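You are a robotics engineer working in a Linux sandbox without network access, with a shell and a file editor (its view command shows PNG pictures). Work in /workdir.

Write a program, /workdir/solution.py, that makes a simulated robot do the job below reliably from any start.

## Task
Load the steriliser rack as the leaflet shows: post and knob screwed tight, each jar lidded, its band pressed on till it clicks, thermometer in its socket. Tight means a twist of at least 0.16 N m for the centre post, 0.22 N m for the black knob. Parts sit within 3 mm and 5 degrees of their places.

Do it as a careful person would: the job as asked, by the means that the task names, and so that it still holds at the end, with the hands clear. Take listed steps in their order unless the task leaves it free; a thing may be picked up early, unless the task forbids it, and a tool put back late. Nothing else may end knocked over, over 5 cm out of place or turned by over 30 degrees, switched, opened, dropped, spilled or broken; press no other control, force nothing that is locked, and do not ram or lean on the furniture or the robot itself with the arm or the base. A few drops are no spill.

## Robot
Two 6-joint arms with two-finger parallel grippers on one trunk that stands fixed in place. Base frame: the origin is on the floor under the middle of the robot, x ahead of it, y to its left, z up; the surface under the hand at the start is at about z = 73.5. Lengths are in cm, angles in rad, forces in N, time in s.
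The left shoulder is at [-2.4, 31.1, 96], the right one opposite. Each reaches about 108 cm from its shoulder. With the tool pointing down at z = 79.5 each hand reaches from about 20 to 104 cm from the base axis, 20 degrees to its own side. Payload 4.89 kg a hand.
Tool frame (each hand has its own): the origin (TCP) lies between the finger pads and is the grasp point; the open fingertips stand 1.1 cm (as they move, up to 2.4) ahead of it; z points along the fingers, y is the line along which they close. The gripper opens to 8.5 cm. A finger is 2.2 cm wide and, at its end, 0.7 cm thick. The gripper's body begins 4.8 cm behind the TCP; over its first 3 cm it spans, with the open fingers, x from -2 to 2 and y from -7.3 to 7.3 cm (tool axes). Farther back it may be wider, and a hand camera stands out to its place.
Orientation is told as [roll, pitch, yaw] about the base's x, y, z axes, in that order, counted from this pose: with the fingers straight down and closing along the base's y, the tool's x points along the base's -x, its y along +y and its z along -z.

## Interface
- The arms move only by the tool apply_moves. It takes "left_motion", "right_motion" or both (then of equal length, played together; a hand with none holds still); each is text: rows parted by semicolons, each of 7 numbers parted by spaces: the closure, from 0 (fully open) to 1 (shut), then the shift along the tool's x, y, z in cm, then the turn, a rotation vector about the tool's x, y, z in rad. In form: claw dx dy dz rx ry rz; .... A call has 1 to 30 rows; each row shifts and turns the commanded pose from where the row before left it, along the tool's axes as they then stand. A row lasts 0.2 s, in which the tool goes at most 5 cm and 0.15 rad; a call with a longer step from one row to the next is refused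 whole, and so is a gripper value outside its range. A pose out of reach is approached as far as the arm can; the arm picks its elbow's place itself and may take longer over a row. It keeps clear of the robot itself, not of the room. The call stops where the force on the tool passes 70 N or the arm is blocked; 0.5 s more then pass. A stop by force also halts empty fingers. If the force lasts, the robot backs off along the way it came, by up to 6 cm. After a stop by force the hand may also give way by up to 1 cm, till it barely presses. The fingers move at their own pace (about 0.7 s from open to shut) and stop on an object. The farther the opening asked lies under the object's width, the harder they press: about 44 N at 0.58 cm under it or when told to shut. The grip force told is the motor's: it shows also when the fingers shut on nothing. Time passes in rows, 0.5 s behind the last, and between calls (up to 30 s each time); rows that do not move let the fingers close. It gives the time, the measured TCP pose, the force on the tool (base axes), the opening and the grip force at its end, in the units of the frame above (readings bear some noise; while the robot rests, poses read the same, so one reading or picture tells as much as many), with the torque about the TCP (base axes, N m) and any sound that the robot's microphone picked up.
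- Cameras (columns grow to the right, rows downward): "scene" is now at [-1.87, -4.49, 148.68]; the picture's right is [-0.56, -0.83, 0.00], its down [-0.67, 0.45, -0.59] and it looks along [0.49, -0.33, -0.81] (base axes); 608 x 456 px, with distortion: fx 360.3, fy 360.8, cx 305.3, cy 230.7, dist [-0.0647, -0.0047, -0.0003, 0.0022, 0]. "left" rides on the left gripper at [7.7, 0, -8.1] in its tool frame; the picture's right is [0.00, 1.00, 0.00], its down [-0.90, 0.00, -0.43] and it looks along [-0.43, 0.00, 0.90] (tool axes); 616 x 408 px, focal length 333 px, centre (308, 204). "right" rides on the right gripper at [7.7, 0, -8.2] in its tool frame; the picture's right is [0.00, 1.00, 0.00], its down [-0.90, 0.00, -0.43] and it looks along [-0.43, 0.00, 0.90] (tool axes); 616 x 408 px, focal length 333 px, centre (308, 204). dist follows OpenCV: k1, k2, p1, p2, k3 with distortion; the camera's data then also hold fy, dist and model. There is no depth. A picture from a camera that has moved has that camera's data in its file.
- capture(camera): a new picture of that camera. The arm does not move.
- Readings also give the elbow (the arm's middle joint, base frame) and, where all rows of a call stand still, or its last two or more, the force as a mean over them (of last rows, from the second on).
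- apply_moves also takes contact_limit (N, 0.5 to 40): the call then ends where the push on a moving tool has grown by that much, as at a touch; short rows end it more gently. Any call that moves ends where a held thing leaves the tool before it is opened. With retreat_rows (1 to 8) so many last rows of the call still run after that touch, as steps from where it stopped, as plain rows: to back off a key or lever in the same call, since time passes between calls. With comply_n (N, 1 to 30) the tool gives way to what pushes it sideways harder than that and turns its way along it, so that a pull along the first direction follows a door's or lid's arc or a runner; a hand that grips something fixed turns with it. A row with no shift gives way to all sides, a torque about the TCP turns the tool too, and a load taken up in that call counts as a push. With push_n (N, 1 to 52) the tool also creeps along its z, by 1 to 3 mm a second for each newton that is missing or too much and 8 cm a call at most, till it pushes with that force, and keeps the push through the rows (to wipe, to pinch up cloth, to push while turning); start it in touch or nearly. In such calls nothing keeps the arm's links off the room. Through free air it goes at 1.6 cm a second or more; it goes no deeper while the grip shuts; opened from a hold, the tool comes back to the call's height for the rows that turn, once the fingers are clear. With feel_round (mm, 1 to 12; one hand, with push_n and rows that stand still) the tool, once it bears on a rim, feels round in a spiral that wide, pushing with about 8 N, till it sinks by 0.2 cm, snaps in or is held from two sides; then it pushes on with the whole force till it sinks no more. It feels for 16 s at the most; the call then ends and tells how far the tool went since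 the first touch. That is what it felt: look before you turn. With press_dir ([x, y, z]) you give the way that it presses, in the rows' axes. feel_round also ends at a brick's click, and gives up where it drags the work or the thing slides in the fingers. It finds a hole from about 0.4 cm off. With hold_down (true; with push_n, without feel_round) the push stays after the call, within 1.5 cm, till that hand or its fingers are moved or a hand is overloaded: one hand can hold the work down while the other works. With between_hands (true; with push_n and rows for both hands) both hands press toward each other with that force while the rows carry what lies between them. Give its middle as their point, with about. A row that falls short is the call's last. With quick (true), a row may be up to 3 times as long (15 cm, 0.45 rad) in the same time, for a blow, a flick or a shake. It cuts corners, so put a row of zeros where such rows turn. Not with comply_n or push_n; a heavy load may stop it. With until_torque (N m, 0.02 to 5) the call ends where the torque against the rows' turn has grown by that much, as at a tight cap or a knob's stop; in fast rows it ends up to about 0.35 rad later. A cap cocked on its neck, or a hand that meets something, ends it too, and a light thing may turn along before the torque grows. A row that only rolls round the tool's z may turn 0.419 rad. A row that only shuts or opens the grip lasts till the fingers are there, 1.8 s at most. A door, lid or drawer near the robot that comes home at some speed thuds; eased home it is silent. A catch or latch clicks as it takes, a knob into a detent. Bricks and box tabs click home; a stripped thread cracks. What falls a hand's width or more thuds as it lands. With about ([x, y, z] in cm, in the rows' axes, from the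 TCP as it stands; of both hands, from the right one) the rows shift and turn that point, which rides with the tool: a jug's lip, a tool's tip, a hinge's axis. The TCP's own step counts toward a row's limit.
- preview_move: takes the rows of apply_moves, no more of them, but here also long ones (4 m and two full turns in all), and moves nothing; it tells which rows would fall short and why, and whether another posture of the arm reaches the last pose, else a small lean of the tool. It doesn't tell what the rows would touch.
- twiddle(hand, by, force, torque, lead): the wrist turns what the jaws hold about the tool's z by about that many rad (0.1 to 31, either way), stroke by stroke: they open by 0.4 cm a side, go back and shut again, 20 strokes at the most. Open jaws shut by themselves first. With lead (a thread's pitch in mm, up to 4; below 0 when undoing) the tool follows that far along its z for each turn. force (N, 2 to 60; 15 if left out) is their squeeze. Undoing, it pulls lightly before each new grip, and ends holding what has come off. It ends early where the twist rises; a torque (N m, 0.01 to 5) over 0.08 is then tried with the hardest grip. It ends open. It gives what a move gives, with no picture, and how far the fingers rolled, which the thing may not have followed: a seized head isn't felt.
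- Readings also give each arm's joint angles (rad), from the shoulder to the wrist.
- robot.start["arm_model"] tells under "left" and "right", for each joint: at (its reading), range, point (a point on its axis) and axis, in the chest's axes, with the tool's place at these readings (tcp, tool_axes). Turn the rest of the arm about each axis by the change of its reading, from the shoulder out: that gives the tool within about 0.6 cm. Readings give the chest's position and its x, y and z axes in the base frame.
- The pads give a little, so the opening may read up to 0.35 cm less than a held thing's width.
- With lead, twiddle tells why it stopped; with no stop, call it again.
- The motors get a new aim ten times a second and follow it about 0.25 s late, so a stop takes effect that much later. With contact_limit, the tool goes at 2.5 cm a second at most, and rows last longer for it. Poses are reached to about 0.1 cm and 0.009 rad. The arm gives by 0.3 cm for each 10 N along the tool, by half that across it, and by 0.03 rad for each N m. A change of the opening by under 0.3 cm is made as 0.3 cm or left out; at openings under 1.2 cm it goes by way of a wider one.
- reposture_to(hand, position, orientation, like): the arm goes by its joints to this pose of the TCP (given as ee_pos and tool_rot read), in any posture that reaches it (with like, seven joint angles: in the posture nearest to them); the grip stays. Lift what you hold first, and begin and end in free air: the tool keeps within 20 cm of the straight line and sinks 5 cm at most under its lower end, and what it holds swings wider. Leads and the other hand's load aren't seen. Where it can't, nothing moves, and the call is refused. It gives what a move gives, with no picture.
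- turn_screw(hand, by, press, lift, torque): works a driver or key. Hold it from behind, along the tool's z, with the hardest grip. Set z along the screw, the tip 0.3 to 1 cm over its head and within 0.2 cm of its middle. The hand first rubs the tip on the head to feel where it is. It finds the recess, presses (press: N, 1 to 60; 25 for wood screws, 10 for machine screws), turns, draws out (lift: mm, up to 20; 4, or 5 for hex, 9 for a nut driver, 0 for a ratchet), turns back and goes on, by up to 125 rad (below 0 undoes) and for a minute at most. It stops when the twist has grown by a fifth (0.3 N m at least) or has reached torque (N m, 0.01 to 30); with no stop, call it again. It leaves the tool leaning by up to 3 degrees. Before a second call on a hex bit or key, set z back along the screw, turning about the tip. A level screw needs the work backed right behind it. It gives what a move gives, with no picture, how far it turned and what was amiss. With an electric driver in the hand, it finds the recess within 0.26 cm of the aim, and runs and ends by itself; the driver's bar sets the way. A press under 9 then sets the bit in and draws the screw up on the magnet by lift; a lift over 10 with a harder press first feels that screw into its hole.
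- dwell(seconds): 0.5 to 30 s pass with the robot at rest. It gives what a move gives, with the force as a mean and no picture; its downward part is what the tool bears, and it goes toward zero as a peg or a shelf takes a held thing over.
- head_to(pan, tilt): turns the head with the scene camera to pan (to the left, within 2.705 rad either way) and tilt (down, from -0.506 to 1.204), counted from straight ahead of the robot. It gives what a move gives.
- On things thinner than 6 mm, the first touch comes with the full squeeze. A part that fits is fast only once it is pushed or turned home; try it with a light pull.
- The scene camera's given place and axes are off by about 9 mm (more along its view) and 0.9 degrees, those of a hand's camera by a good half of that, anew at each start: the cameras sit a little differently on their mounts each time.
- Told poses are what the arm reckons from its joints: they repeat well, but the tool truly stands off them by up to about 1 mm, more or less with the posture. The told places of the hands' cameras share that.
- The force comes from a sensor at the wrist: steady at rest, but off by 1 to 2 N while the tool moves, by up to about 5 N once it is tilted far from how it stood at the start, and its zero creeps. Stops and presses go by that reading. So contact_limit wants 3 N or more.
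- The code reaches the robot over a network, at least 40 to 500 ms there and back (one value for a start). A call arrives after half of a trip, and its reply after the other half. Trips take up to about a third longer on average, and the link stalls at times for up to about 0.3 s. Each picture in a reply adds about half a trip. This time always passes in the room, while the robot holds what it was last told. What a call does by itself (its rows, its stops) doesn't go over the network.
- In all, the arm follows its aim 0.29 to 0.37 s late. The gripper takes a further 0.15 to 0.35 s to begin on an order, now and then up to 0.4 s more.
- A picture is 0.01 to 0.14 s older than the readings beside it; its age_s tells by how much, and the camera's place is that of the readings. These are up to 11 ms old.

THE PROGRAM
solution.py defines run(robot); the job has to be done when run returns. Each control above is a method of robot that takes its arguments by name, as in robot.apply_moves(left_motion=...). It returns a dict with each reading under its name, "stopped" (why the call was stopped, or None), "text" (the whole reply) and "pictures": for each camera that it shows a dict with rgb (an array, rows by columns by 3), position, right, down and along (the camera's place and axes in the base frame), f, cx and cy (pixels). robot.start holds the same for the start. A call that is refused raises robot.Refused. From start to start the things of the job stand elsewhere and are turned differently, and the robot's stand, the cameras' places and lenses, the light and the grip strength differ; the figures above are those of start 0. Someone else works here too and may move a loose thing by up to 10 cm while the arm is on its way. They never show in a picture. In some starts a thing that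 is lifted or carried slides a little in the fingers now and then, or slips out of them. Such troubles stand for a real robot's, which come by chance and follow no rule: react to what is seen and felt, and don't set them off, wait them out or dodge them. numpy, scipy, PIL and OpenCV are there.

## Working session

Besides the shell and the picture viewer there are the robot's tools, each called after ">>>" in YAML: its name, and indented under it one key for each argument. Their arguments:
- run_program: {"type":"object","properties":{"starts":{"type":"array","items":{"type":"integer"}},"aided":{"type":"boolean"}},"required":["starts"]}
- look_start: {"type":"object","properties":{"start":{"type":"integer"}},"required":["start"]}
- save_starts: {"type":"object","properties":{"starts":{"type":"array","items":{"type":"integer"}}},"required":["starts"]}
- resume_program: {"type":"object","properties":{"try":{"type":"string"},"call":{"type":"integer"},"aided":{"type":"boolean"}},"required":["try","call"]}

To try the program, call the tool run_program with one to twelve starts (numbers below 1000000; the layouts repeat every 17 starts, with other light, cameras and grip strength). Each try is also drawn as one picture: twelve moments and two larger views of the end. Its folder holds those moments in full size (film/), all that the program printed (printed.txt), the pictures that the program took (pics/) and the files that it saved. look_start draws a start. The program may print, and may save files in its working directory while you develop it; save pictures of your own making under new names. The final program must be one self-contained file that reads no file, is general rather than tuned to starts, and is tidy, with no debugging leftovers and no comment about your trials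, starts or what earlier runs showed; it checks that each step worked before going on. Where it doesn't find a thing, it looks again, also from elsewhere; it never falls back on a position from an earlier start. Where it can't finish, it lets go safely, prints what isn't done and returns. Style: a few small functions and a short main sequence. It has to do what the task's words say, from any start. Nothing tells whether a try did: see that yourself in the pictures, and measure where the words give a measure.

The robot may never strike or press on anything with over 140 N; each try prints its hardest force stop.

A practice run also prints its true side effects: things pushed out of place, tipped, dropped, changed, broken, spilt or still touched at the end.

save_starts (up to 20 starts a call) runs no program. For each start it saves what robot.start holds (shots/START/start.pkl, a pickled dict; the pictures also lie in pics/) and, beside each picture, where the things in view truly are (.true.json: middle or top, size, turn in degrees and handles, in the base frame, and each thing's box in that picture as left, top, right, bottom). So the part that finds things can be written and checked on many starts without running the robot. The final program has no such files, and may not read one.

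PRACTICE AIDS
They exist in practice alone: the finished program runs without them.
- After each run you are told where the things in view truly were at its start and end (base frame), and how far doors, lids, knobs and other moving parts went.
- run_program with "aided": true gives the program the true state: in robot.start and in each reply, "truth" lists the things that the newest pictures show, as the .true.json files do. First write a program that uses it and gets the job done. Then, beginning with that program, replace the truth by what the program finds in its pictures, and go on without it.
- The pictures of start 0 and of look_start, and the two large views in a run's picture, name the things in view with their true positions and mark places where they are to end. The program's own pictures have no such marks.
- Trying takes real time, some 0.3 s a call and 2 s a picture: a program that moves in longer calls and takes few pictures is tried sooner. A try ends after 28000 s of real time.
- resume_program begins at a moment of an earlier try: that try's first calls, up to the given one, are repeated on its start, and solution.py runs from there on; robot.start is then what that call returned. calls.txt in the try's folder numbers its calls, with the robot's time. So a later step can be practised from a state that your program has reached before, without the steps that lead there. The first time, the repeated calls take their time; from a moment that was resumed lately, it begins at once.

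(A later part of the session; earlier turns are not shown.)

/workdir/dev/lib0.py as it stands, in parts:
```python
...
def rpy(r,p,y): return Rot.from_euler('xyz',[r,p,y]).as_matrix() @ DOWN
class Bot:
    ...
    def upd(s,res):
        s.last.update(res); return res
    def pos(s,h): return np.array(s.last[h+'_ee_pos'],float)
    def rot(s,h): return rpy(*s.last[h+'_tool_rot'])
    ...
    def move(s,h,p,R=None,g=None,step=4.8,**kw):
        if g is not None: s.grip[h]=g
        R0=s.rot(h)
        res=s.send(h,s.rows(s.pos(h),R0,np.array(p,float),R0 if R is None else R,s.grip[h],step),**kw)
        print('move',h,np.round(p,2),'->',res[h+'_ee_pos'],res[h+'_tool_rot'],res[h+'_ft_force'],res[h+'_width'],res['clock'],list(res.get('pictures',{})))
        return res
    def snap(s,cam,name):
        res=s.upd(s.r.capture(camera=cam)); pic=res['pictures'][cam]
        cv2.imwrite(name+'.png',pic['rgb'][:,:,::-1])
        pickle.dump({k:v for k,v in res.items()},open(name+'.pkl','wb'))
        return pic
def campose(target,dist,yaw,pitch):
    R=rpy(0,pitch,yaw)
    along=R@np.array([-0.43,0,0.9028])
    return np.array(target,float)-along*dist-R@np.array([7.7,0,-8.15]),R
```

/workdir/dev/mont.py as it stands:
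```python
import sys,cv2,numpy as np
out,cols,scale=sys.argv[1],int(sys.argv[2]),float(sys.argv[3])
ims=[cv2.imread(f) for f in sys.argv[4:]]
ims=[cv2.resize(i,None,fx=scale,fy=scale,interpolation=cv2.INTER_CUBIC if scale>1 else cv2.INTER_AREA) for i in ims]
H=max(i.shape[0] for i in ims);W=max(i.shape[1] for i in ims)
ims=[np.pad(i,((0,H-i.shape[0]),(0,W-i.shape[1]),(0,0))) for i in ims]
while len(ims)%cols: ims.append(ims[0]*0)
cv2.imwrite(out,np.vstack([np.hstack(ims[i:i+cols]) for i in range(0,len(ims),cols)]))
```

View /workdir/tmp/a.png

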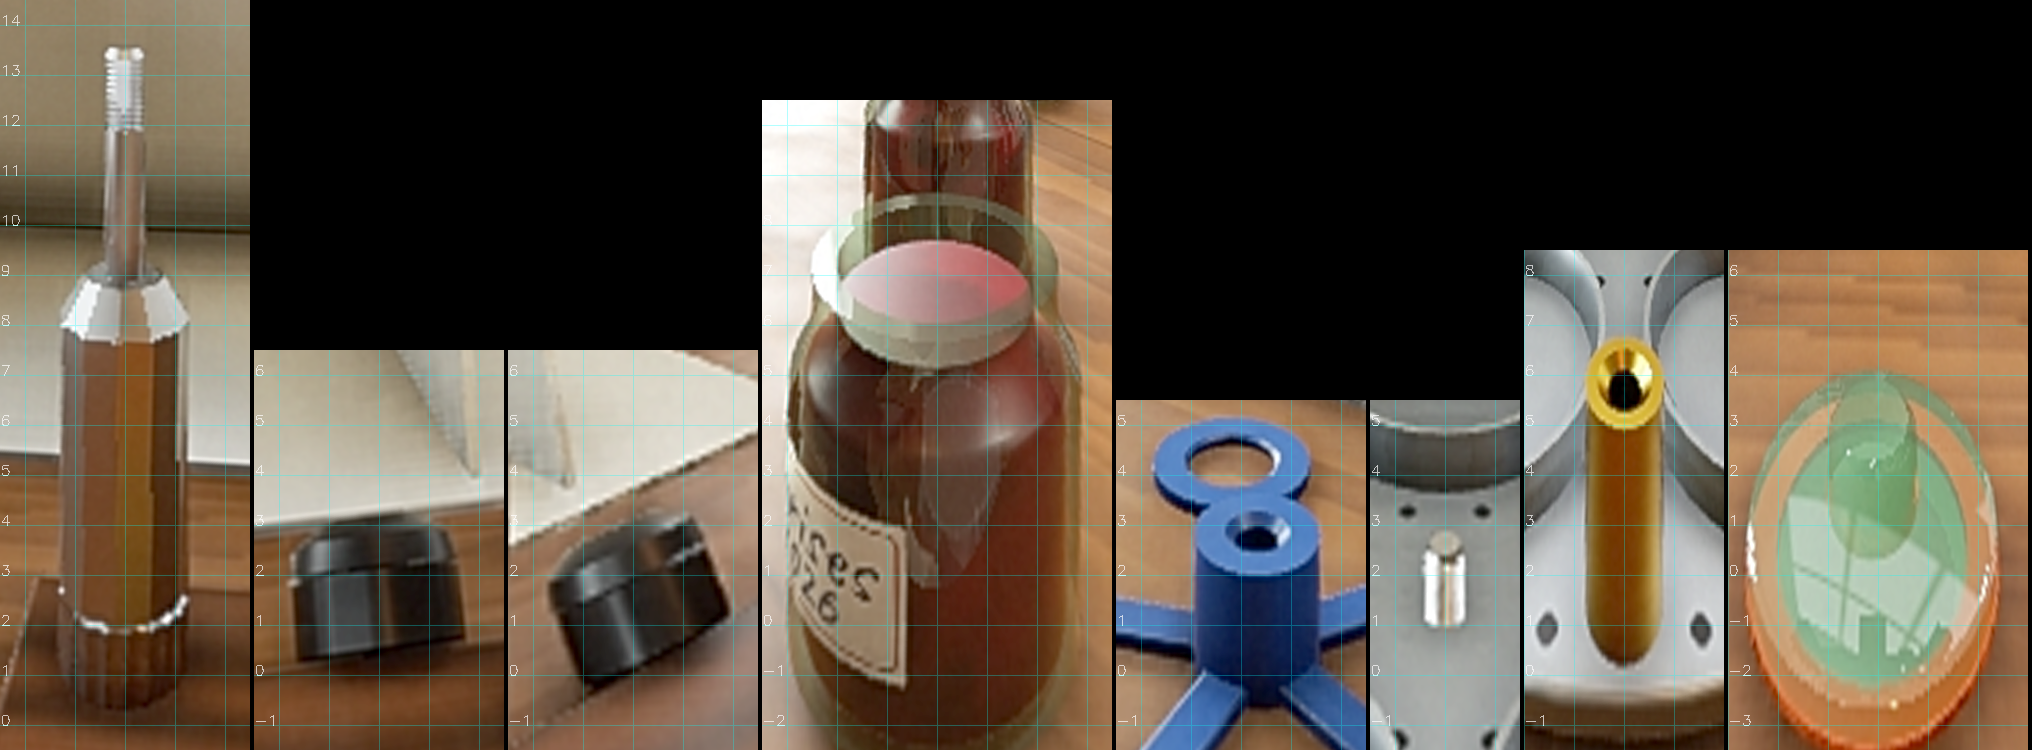

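```bash
cd /workdir
cat dev/lib0.py > solution.py; cat >> solution.py <<'E'
def run(robot):
    b=Bot(robot)
    b.move('left',[40,35,110],rpy(0,0,0))
    b.move('right',[45,-45,95],rpy(0,0,0))
    def row(t,**k):
        r=b.upd(robot.apply_moves(right_motion=t,**k)); print(t[:40],'=>',r['right_ee_pos'],r['right_tool_rot'],r['right_width'],r['clock']); return r
    for i in range(3): row('0 0 0 0 0 0 0')
    for i in range(5): row('0 0.05 0 0 0 0 0')
    for i in range(5): row('0 -0.05 0 0 0 0 0')
    for i in range(3): row('0 0 0.1 0 0.004 0 0')
    for i in range(3): row('0 0 -0.1 0 -0.004 0 0')
    row('0 4 0 0 0 0 0'); row('0 0 0 0 0 0 0'); row('0 0 0 0 0 0 0')
    row('0 -4 0 0 0 0 0'); row('0 0 0 0 0 0 0'); row('0 0 0 0 0 0 0')
    row('0 3 0 0 0 0 0;0 1 0 0 0 0 0;0 0 0 0 0 0 0')
    row('0 -3 0 0 0 0 0;0 -1 0 0 0 0 0;0 0 0 0 0 0 0')
    for g in (0.1,0.2,0.3,0.4,0.5,0.6,0.7,0.8,0.9,1.0):
        row('%g 0 0 0 0 0 0'%g)
        if g in(0.3,0.6,0.8,1.0): b.snap('right','g%g'%g)
    row('0 0 0 0 0 0 0')
    for tgt,R in [([31,-42,77],rpy(0,0,0)),([27,-42,77],rpy(0,0,0)),([26.5,-56,77],rpy(0,0,0)),([31,-42,95],rpy(0,0,0)),([105,-42,77],rpy(0,0,0)),([45,-45,95],rpy(0,0,3.1))]:
        rows=b.rows(b.pos('right'),b.rot('right'),np.array(tgt,float),R,0,10,0.5)
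        r=robot.preview_move(right_motion='; '.join(' '.join('%.4f'%v for v in q) for q in rows)); print(tgt,r)
E
```

```text
(no output)
```

>>> run_program:
  starts: [0]
  aided: true

```text
start 0: the program ran to its end; ended at 55 s after 50 calls; force stops 0; side effects: none; picture: runs/005_start0/film.png
truly, at the start (base frame, cm): steriliser rack middle [54.6, -42.6, 76.3], turned -89.0 degrees; jar of cherries middle [46.4, -18.6, 77.2], turned -171.0 degrees; jar of cherries middle [53.2, 9.3, 77.2], turned -92.0 degrees; jar of cherries middle [39.6, 1.1, 77.2], turned 177.0 degrees; jar of cherries middle [31.0, -7.3, 77.2], turned -101.0 degrees; jar of cherries middle [57.4, -23.2, 77.2], turned -19.0 degrees; glass lid middle [46.0, -73.7, 75.0], turned 56.0 degrees; glass lid middle [37.3, -52.8, 75.0], turned 122.0 degrees; glass lid middle [56.0, -58.2, 75.0], turned 55.0 degrees; glass lid middle [34.9, -75.8, 75.0], turned 149.0 degrees; glass lid middle [49.6, -85.8, 75.0], turned 4.0 degrees; blue hold-down star middle [60.7, -7.5, 74.8], turned 95.0 degrees; dial thermometer middle [36.5, -63.8, 74.6], turned -97.0 degrees; centre post middle [62.2, -65.8, 80.9], turned -90.0 degrees; brass band middle [31.6, -35.2, 74.3], turned -106.0 degrees; brass band middle [54.5, -70.7, 74.3], turned -101.0 degrees
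truly, at the end (base frame, cm): steriliser rack middle [54.6, -42.6, 76.3], turned -89.0 degrees; jar of cherries middle [46.4, -18.6, 77.2], turned -171.0 degrees; jar of cherries middle [53.2, 9.3, 77.2], turned -92.0 degrees; jar of cherries middle [39.6, 1.1, 77.2], turned 177.0 degrees; jar of cherries middle [31.0, -7.3, 77.2], turned -101.0 degrees; jar of cherries middle [57.4, -23.2, 77.2], turned -19.0 degrees; glass lid middle [46.0, -73.7, 75.0], turned 56.0 degrees; glass lid middle [37.3, -52.8, 75.0], turned 122.0 degrees; glass lid middle [56.0, -58.2, 75.0], turned 55.0 degrees; blue hold-down star middle [60.7, -7.5, 74.8], turned 95.0 degrees; dial thermometer middle [36.5, -63.8, 74.6], turned -97.0 degrees; centre post middle [62.2, -65.8, 80.9], turned -90.0 degrees; brass band middle [31.6, -35.2, 74.3], turned -106.0 degrees; brass band middle [54.5, -70.7, 74.3], turned -101.0 degrees; brass band middle [62.4, -85.5, 74.3], turned -112.0 degrees; brass band middle [65.3, 7.8, 74.3], turned 11.0 degrees
joint 6 at its end (1 is at the shoulder); short by 0.2 cm and 0.454 rad; another posture of the arm reaches the last pose)', 'right hand would fall short': 'row 7 (row 7: joint 6 at its end (1 is at the shoulder); short by 0.2 cm and 0.454 rad; another posture of the arm reaches the last pose)', 'truth': [{'name': 'steriliser rack', 'centre': [54.6, -42.6, 76.3], 'size': [20.8, 20.8, 5.7], 'yaw': -89.0, 'tilt': 0, 'foot_top_z': [73.5, 79.2]}, {'name': 'jar of cherries', 'centre': [46.4, -18.6, 77.2], 'size': [5.8, 5.8, 7.4], 'yaw': -171.0, 'tilt': 0, 'foot_top_z': [73.5, 80.9]}, {'name': 'jar of cherries', 'centre': [53.2, 9.3, 77.2], 'size': [5.8, 5.8, 7.4], 'yaw': -92.0, 'tilt': 0, 'foot_top_z': [73.5, 80.9]}, {'name': 'jar of cherries', 'centre':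 [39.6, 1.1, 77.2], 'size': [5.8, 5.8, 7.4], 'yaw': 177.0, 'tilt': 0, 'foot_top_z': [73.5, 80.9]}, {'name': 'jar of cherries', 'centre': [31.0, -7.3, 77.2], 'size': [5.8, 5.8, 7.4], 'yaw': -101.0, 'tilt': 0, 'foot_top_z': [73.5, 80.9]}, {'name': 'jar of cherries', 'centre': [57.4, -23.2, 77.2], 'size': [5.8, 5.8, 7.4], 'yaw': -19.0, 'tilt': 0, 'foot_top_z': [73.5, 80.9]}, {'name': 'glass lid', 'centre': [46.0, -73.7, 75.0], 'size': [4.9, 4.8, 3.1], 'yaw': 56.0, 'tilt': 0, 'foot_top_z': [73.5, 76.6]}, {'name': 'glass lid', 'centre': [37.3, -52.8, 75.0], 'size': [4.9, 4.8, 3.1], 'yaw': 122.0, 'tilt': 0, 'foot_top_z': [73.5, 76.6]}, {'name': 'glass lid', 'centre': [56.0, -58.2, 75.0], 'size': [4.9, 4.8, 3.1], 'yaw': 55.0, 'tilt': 0, 'foot_top_z': [73.5, 76.6]}, {'name': 'blue hold-down star', 'centre': [60.7, -7.5, 74.8], 'size': [16.7, 16.3, 2.6], 'yaw': 95.0, 'tilt': 0, 'foot_top_z': [73.5, 76.1]}, {'name': 'dial thermometer', 'centre': [36.5, -63.8, 74.6], 'size': [3.6, 3.5, 13.4], 'yaw': -97.0, 'tilt': 83, 'foot_top_z': [71.6, 77.6]}, {'name': 'centre post', 'centre': [62.2, -65.8, 80.9], 'size': [2.6, 2.6, 12.4], 'yaw': -90.0, 'tilt': 0, 'foot_top_z': [74.7, 87.1]}, {'name': 'brass band', 'centre': [31.6, -35.2, 74.3], 'size': [5.8, 5.8, 1.6], 'yaw': -106.0, 'tilt': 0, 'foot_top_z': [73.5, 75.1]}, {'name': 'brass band', 'centre': [54.5, -70.7, 74.3], 'size': [5.8, 5.8, 1.6], 'yaw': -101.0, 'tilt': 0, 'foot_top_z': [73.5, 75.1]}, {'name': 'brass band', 'centre': [33.0, -94.9, 74.3], 'size': [5.8, 5.8, 1.6], 'yaw': -156.0, 'tilt': 0, 'foot_top_z': [73.5, 75.1]}, {'name': 'brass band', 'centre': [62.4, -85.5, 74.3], 'size': [5.8, 5.8, 1.6], 'yaw': -112.0, 'tilt': 0, 'foot_top_z': [73.5, 75.1]}], 'pictures': {}}
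```

```bash
cd /workdir && cut -c1-600 $(ls -d runs/* | tail -1)/printed.txt | sed "s/'truth'.*//"
```

```text
move left [ 40  35 110] -> [39.92, 35.06, 110.02] [-0.005, -0.002, 0.0] [0.4, -0.1, 0.2] 8.53 2.6 []
move right [ 45 -45  95] -> [44.93, -44.95, 95.01] [0.0, 0.004, 0.0] [0.0, 0.3, -0.1] 8.53 5.5 []
0 0 0 0 0 0 0 => [44.94, -44.95, 95.01] [0.003, 0.002, 0.0] 8.53 6.6
0 0 0 0 0 0 0 => [44.94, -44.95, 95.01] [0.003, 0.002, 0.0] 8.53 7.7
0 0 0 0 0 0 0 => [44.94, -44.95, 95.01] [0.003, 0.002, 0.0] 8.53 8.7
0 0.05 0 0 0 0 0 => [44.94, -44.95, 95.01] [0.003, 0.002, 0.0] 8.53 9.8
0 0.05 0 0 0 0 0 => [44.89, -45.03, 95.01] [0.003, 0.002, 0.0] 8.53 10.9
0 0.05 0 0 0 0 0 => [44.78, -44.96, 95.02] [0.003, 0.002, 0.0] 8.53 12.0
0 0.05 0 0 0 0 0 => [44.78, -44.96, 95.02] [0.003, 0.002, 0.0] 8.53 13.1
0 0.05 0 0 0 0 0 => [44.65, -44.99, 95.01] [0.003, 0.002, 0.0] 8.53 14.2
0 -0.05 0 0 0 0 0 => [44.77, -44.97, 95.0] [0.003, 0.002, 0.0] 8.53 15.2
0 -0.05 0 0 0 0 0 => [44.75, -44.98, 95.0] [0.003, 0.002, 0.0] 8.53 16.3
0 -0.05 0 0 0 0 0 => [44.85, -45.04, 94.99] [0.003, 0.002, 0.0] 8.53 17.4
0 -0.05 0 0 0 0 0 => [44.85, -45.04, 94.99] [0.003, 0.002, 0.0] 8.53 18.5
0 -0.05 0 0 0 0 0 => [44.98, -45.02, 94.98] [0.003, 0.002, 0.0] 8.53 19.6
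0 0 0.1 0 0.004 0 0 => [44.93, -44.88, 94.98] [-0.009, 0.0, 0.0] 8.53 20.7
0 0 0.1 0 0.004 0 0 => [44.97, -44.78, 94.97] [-0.007, 0.002, 0.0] 8.53 21.8
0 0 0.1 0 0.004 0 0 => [44.94, -44.67, 94.97] [-0.007, 0.002, 0.0] 8.53 22.8
0 0 -0.1 0 -0.004 0 0 => [44.92, -44.75, 94.98] [-0.005, 0.002, 0.0] 8.53 23.9
0 0 -0.1 0 -0.004 0 0 => [44.96, -44.92, 94.97] [-0.005, 0.002, 0.0] 8.53 25.0
0 0 -0.1 0 -0.004 0 0 => [44.96, -45.0, 94.96] [-0.005, 0.002, 0.0] 8.53 26.1
0 4 0 0 0 0 0 => [40.97, -45.0, 94.95] [-0.002, -0.002, 0.002] 8.53 27.2
0 0 0 0 0 0 0 => [40.98, -44.98, 94.95] [0.0, 0.004, 0.002] 8.53 28.2
0 0 0 0 0 0 0 => [40.98, -44.98, 94.95] [0.0, 0.004, 0.002] 8.53 29.3
0 -4 0 0 0 0 0 => [44.99, -44.99, 94.99] [-0.002, 0.005, 0.002] 8.53 30.4
0 0 0 0 0 0 0 => [44.96, -44.99, 95.0] [0.0, 0.004, 0.002] 8.53 31.5
0 0 0 0 0 0 0 => [44.96, -44.99, 95.0] [0.0, 0.004, 0.002] 8.53 32.6
0 3 0 0 0 0 0;0 1 0 0 0 0 0;0 0 0 0 0 0  => [41.01, -44.97, 95.01] [0.0, 0.002, 0.002] 8.53 34.1
0 -3 0 0 0 0 0;0 -1 0 0 0 0 0;0 0 0 0 0  => [45.0, -44.98, 94.96] [0.0, 0.004, 0.002] 8.53 35.6
0.1 0 0 0 0 0 0 => [44.99, -44.98, 94.97] [0.0, 0.004, 0.002] 7.71 37.0
0.2 0 0 0 0 0 0 => [45.0, -44.98, 94.97] [0.0, 0.004, 0.002] 6.84 38.5
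0.3 0 0 0 0 0 0 => [44.99, -44.98, 94.97] [0.0, 0.004, 0.002] 5.92 40.0
0.4 0 0 0 0 0 0 => [44.99, -44.98, 94.97] [0.0, 0.004, 0.002] 5.13 41.9
0.5 0 0 0 0 0 0 => [44.99, -44.98, 94.97] [0.0, 0.004, 0.002] 4.23 43.4
0.6 0 0 0 0 0 0 => [44.99, -44.98, 94.97] [0.0, 0.004, 0.002] 3.45 44.9
0.7 0 0 0 0 0 0 => [45.0, -44.98, 94.97] [0.0, 0.004, 0.002] 2.52 46.7
0.8 0 0 0 0 0 0 => [44.99, -44.98, 94.97] [0.0, 0.004, 0.002] 1.71 48.0
0.9 0 0 0 0 0 0 => [44.99, -44.98, 94.97] [0.0, 0.004, 0.002] 0.84 49.9
1 0 0 0 0 0 0 => [44.99, -44.98, 94.97] [0.0, 0.004, 0.002] 0.0 51.5
0 0 0 0 0 0 0 => [44.99, -44.98, 94.97] [0.0, 0.004, 0.002] 8.53 53.8
[31, -42, 77] {'stopped': None, 'text': "right hand would fall short: row 3 (row 3: the arm would meet the robot's body; short by 2.9 cm and 0.0 rad; no clear posture reaches the last pose from here; it does with the tool turned by [-0.192, 0.192, 0.0] rad about the base axes)", 'right hand would fall short': "row 3 (row 3: the arm would meet the robot's body; short by 2.9 cm and 0.0 rad; no clear posture reaches the last pose from here; it does with the tool turned by [-0.192, 0.192, 0.0] rad about the base axes)", 
[27, -42, 77] {'stopped': None, 'text': "right hand would fall short: row 3 (row 3: the arm would meet the robot's body; short by 6.5 cm and 0.0 rad; another posture of the arm reaches the last pose)", 'right hand would fall short': "row 3 (row 3: the arm would meet the robot's body; short by 6.5 cm and 0.0 rad; another posture of the arm reaches the last pose)", 
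[26.5, -56, 77] {'stopped': None, 'text': "right hand would fall short: row 3 (row 3: the arm would meet the robot's body; short by 4.7 cm and 0.0 rad; no clear posture reaches the last pose from here; it does with the tool turned by [-0.262, 0.0, 0.0] rad about the base axes)", 'right hand would fall short': "row 3 (row 3: the arm would meet the robot's body; short by 4.7 cm and 0.0 rad; no clear posture reaches the last pose from here; it does with the tool turned by [-0.262, 0.0, 0.0] rad about the base axes)", 
[31, -42, 95] {'stopped': None, 'text': 'every row is in reach', 'every row is in reach': '', 
[105, -42, 77] {'stopped': None, 'text': 'right hand would fall short: row 7 (row 7: joint 3 at its end (1 is at the shoulder); short by 6.8 cm and 0.0 rad; no clear posture reaches the last pose from here)', 'right hand would fall short': 'row 7 (row 7: joint 3 at its end (1 is at the shoulder); short by 6.8 cm and 0.0 rad; no clear posture reaches the last pose from here)', 
[45, -45, 95] {'stopped': None, 'text': 'right hand would fall short: row 7 (row 7: joint 6 at its end (1 is at the shoulder); short by 0.2 cm and 0.454 rad; another posture of the arm reaches the last pose)', 'right hand would fall short': 'row 7 (row 7: joint 6 at its end (1 is at the shoulder); short by 0.2 cm and 0.454 rad; another posture of the arm reaches the last pose)', 
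```

```bash
cd /workdir
cat dev/lib0.py | sed "s/^        print('move'.*$/        pass/" > solution.py; cat >> solution.py <<'E'
def run(robot):
    b=Bot(robot); T={}
    def snap(n):
        robot.dwell(seconds=0.5); b.snap('right',n)
        for t in b.last.get('truth',[]): T[(t['name'],round(t['centre'][0]),round(t['centre'][1]))]=t
    b.move('left',[40,35,112],rpy(0,0,0))
    p=b.pos('right'); b.move('right',[p[0],p[1],max(p[2],112)])
    for i,y in enumerate([-88,-62,-36,-10]):
        p,R=campose([52,y,73.5],50,0,0.44); b.move('right',p,R); snap('survey%d'%i)
    get=lambda n:[t for k,t in T.items() if k[0]==n]
    rack=get('steriliser rack')[0]['centre'][:2]
    for i,(yaw,pitch,d) in enumerate([(0,0.44,32),(1.4,0.1,28),(0,0,28),(-1.4,0.44,28),(-1.5,0,28)]):
        p,R=campose([*rack,74.7],d,yaw,pitch); b.move('right',p,R); snap('rack%d'%i)
    def view(n,t,z,yaw,pitch,d):
        p,R=campose([*t['centre'][:2],z],d,yaw,pitch); b.move('right',p,R); snap(n)
    for n,z,d in[('centre post',82,24),('black knob',75,31),('dial thermometer',75,31)]:
        if not get(n): print('missing',n); continue
        t=get(n)[0]
        for i,yaw in enumerate([-0.7,0,0.7]): view(n.split()[-1]+str(i),t,z,yaw,0,d)
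    for n,z,d in[('glass lid',75,30),('brass band',75,30),('blue hold-down star',75,30),('jar of cherries',80,24)]:
        for i,t in enumerate(sorted(get(n),key=lambda t:t['centre'][1])[:2]): view(n.split()[-1]+str(i),t,z,0,0,d)
    json.dump(list(T.values()),open('truth.json','w'))
    print([(t['name'],t['centre'],t['size'],t['tilt']) for t in get('black knob')])
E
```

```text
(no output)
```

>>> run_program:
  starts: [0,10]
  aided: true

```text
start 0: the program ran to its end; ended at 105 s after 77 calls; force stops 0; side effects: none; picture: runs/006_start0/film.png
truly, at the start (base frame, cm): steriliser rack middle [54.6, -42.6, 76.3], turned -89.0 degrees; jar of cherries middle [46.4, -18.6, 77.2], turned -171.0 degrees; jar of cherries middle [53.2, 9.3, 77.2], turned -92.0 degrees; jar of cherries middle [39.6, 1.1, 77.2], turned 177.0 degrees; jar of cherries middle [31.0, -7.3, 77.2], turned -101.0 degrees; jar of cherries middle [57.4, -23.2, 77.2], turned -19.0 degrees; glass lid middle [46.0, -73.7, 75.0], turned 56.0 degrees; glass lid middle [37.3, -52.8, 75.0], turned 122.0 degrees; glass lid middle [56.0, -58.2, 75.0], turned 55.0 degrees; glass lid middle [34.9, -75.8, 75.0], turned 149.0 degrees; glass lid middle [49.6, -85.8, 75.0], turned 4.0 degrees; blue hold-down star middle [60.7, -7.5, 74.8], turned 95.0 degrees; dial thermometer middle [36.5, -63.8, 74.6], turned -97.0 degrees; centre post middle [62.2, -65.8, 80.9], turned -90.0 degrees; brass band middle [31.6, -35.2, 74.3], turned -106.0 degrees; brass band middle [54.5, -70.7, 74.3], turned -101.0 degrees
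truly, at the end (base frame, cm): steriliser rack middle [54.6, -42.6, 76.3], turned -89.0 degrees; jar of cherries middle [46.4, -18.6, 77.2], turned -171.0 degrees; jar of cherries middle [53.2, 9.3, 77.2], turned -92.0 degrees; jar of cherries middle [39.6, 1.1, 77.2], turned 177.0 degrees; jar of cherries middle [31.0, -7.3, 77.2], turned -101.0 degrees; jar of cherries middle [57.4, -23.2, 77.2], turned -19.0 degrees; glass lid middle [46.0, -73.7, 75.0], turned 56.0 degrees; glass lid middle [37.3, -52.8, 75.0], turned 122.0 degrees; glass lid middle [56.0, -58.2, 75.0], turned 55.0 degrees; glass lid middle [34.9, -75.8, 75.0], turned 149.0 degrees; glass lid middle [49.6, -85.8, 75.0], turned 4.0 degrees; blue hold-down star middle [60.7, -7.5, 74.8], turned 95.0 degrees; dial thermometer middle [36.5, -63.8, 74.6], turned -97.0 degrees; centre post middle [62.2, -65.8, 80.9], turned -90.0 degrees; brass band middle [31.6, -35.2, 74.3], turned -106.0 degrees; brass band middle [54.5, -70.7, 74.3], turned -101.0 degrees
[('black knob', [65.9, -73.6, 75.4], [3.4, 3.4, 2.3], 33)]

start 10: the program ran to its end; ended at 107 s after 77 calls; force stops 0; side effects: none; picture: runs/006_start10/film.png
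truly, at the start (base frame, cm): steriliser rack middle [64.8, -46.5, 76.3], turned -88.0 degrees; jar of cherries middle [36.7, -30.2, 77.2], turned 153.0 degrees; jar of cherries middle [46.6, -36.9, 77.2], turned -6.0 degrees; jar of cherries middle [46.7, -23.1, 77.2], turned -49.0 degrees; jar of cherries middle [44.2, -7.1, 77.2], turned -97.0 degrees; jar of cherries middle [72.3, -30.0, 77.2], turned 38.0 degrees; glass lid middle [58.0, -67.4, 75.0], turned -165.0 degrees; glass lid middle [43.4, -45.5, 75.0], turned 95.0 degrees; glass lid middle [61.8, -86.1, 75.0], turned -168.0 degrees; glass lid middle [63.3, -93.5, 75.0], turned -170.0 degrees; blue hold-down star middle [66.2, -12.6, 74.8], turned -45.0 degrees; dial thermometer middle [77.1, -69.9, 75.3], turned -44.0 degrees; centre post middle [73.1, -69.5, 80.9], turned -84.0 degrees; brass band middle [72.3, -61.8, 74.3], turned 90.0 degrees; brass band middle [34.8, -79.5, 74.3], turned 124.0 degrees; brass band middle [55.6, -76.1, 74.3], turned -61.0 degrees
truly, at the end (base frame, cm): steriliser rack middle [64.8, -46.5, 76.3], turned -88.0 degrees; jar of cherries middle [36.7, -30.2, 77.2], turned 153.0 degrees; jar of cherries middle [46.6, -36.9, 77.2], turned -6.0 degrees; jar of cherries middle [46.7, -23.1, 77.2], turned -49.0 degrees; jar of cherries middle [44.2, -7.1, 77.2], turned -97.0 degrees; jar of cherries middle [72.3, -30.0, 77.2], turned 38.0 degrees; glass lid middle [43.4, -45.5, 75.0], turned 95.0 degrees; blue hold-down star middle [66.2, -12.6, 74.8], turned -45.0 degrees; brass band middle [34.8, -79.5, 74.3], turned 124.0 degrees; brass band middle [71.9, -95.4, 74.3], turned -150.0 degrees; brass band middle [73.2, 5.0, 74.3], turned -142.0 degrees
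[('black knob', [65.6, -69.6, 74.6], [3.4, 3.4, 2.3], 0)]
```

```bash
cd /workdir/runs && python3 ../dev/mont.py ../tmp/a.png 3 1 006_start0/survey{0,1,3}.png 006_start10/survey{0,1,3}.png 006_start10/{post1,thermometer0,thermometer2}.png
```

```text
(no output)
```

View /workdir/tmp/a.png

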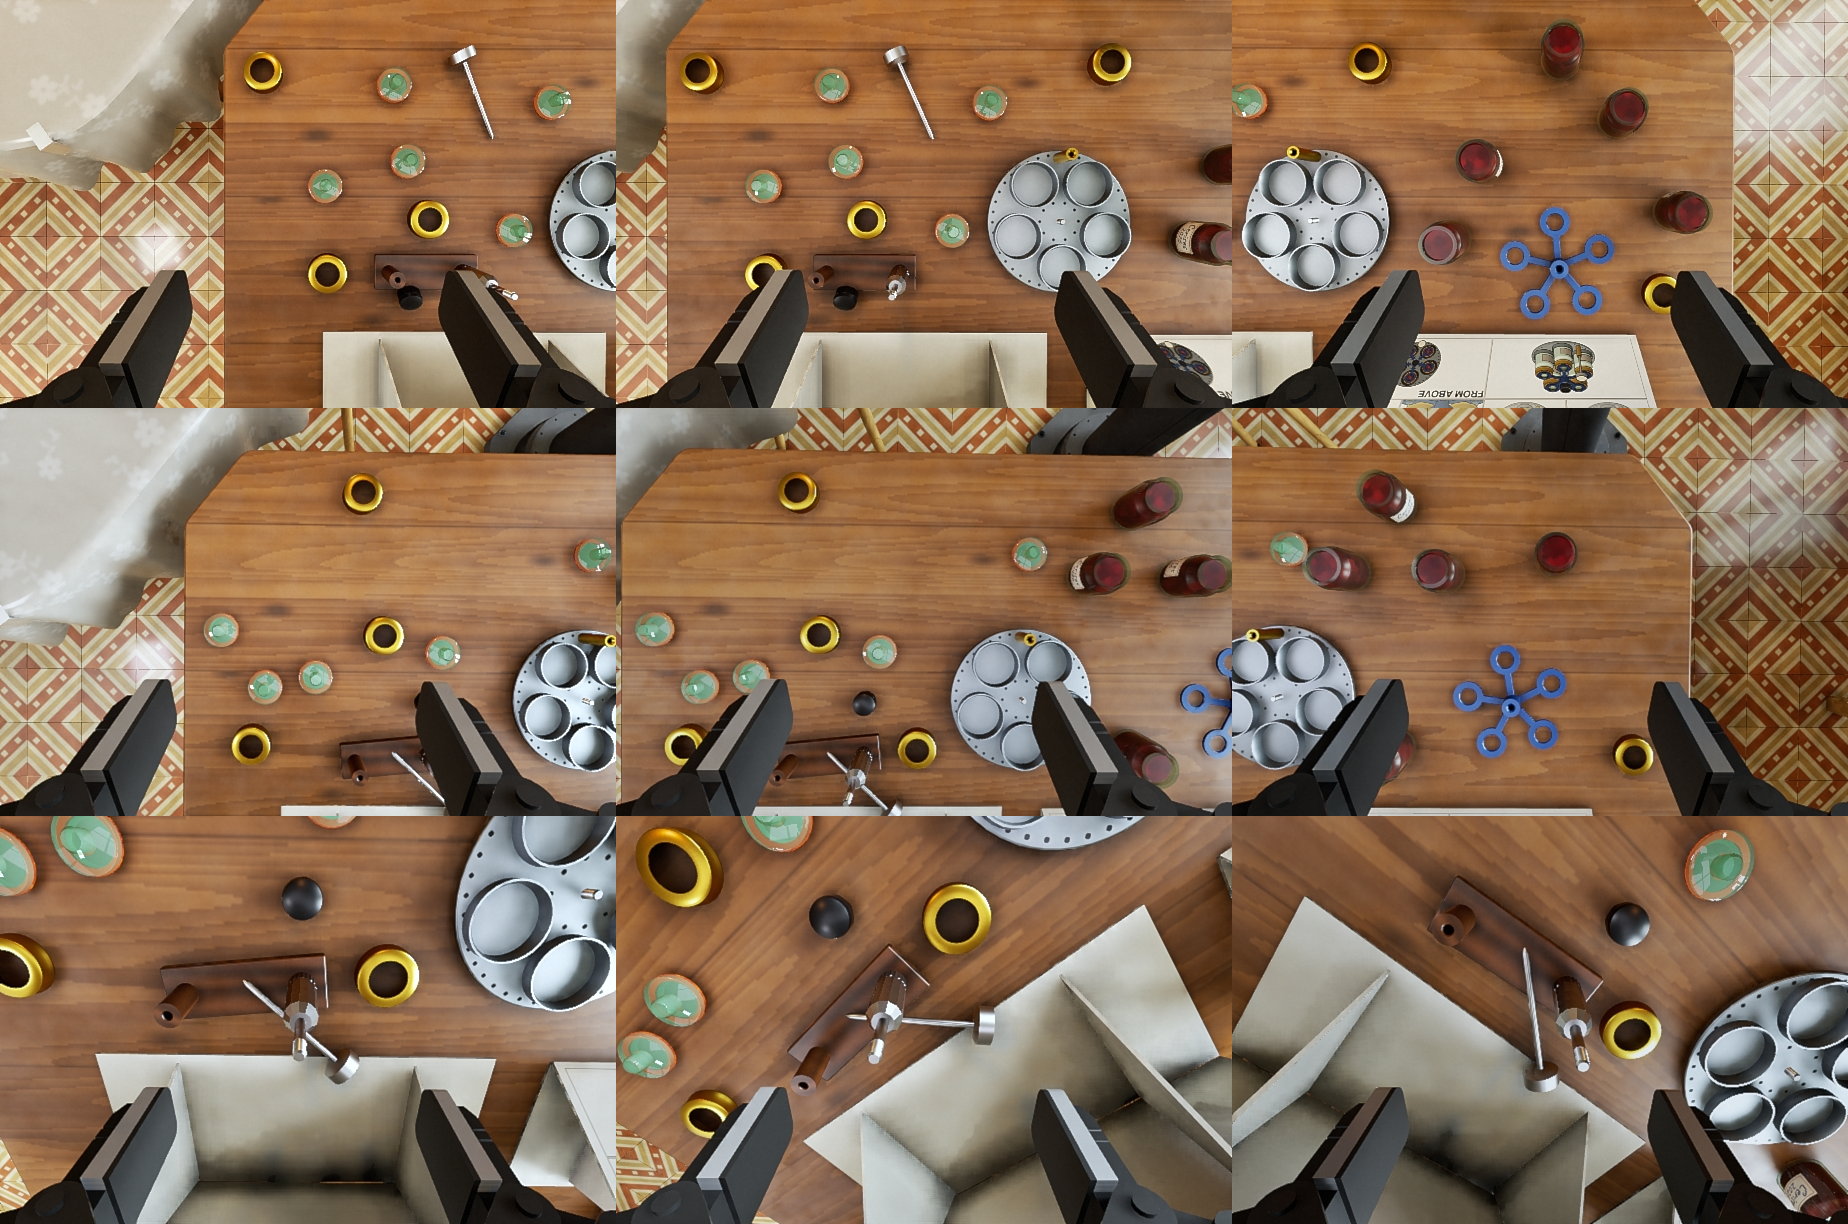

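```bash
cd /workdir && python3 - <<'E'
s=open('solution.py').read()
s=s.replace("""for i,y in enumerate([-88,-62,-36,-10]):
        p,R=campose([52,y,73.5],50,0,0.44)""","""for i,(x,y) in enumerate([(48,-85),(48,-48),(48,-10),(66,-10),(66,-48),(66,-85)]):
        p,R=campose([x,y,73.5],50,0,0.44)""")
open('solution.py','w').write(s)
E
```

```text
(no output)
```

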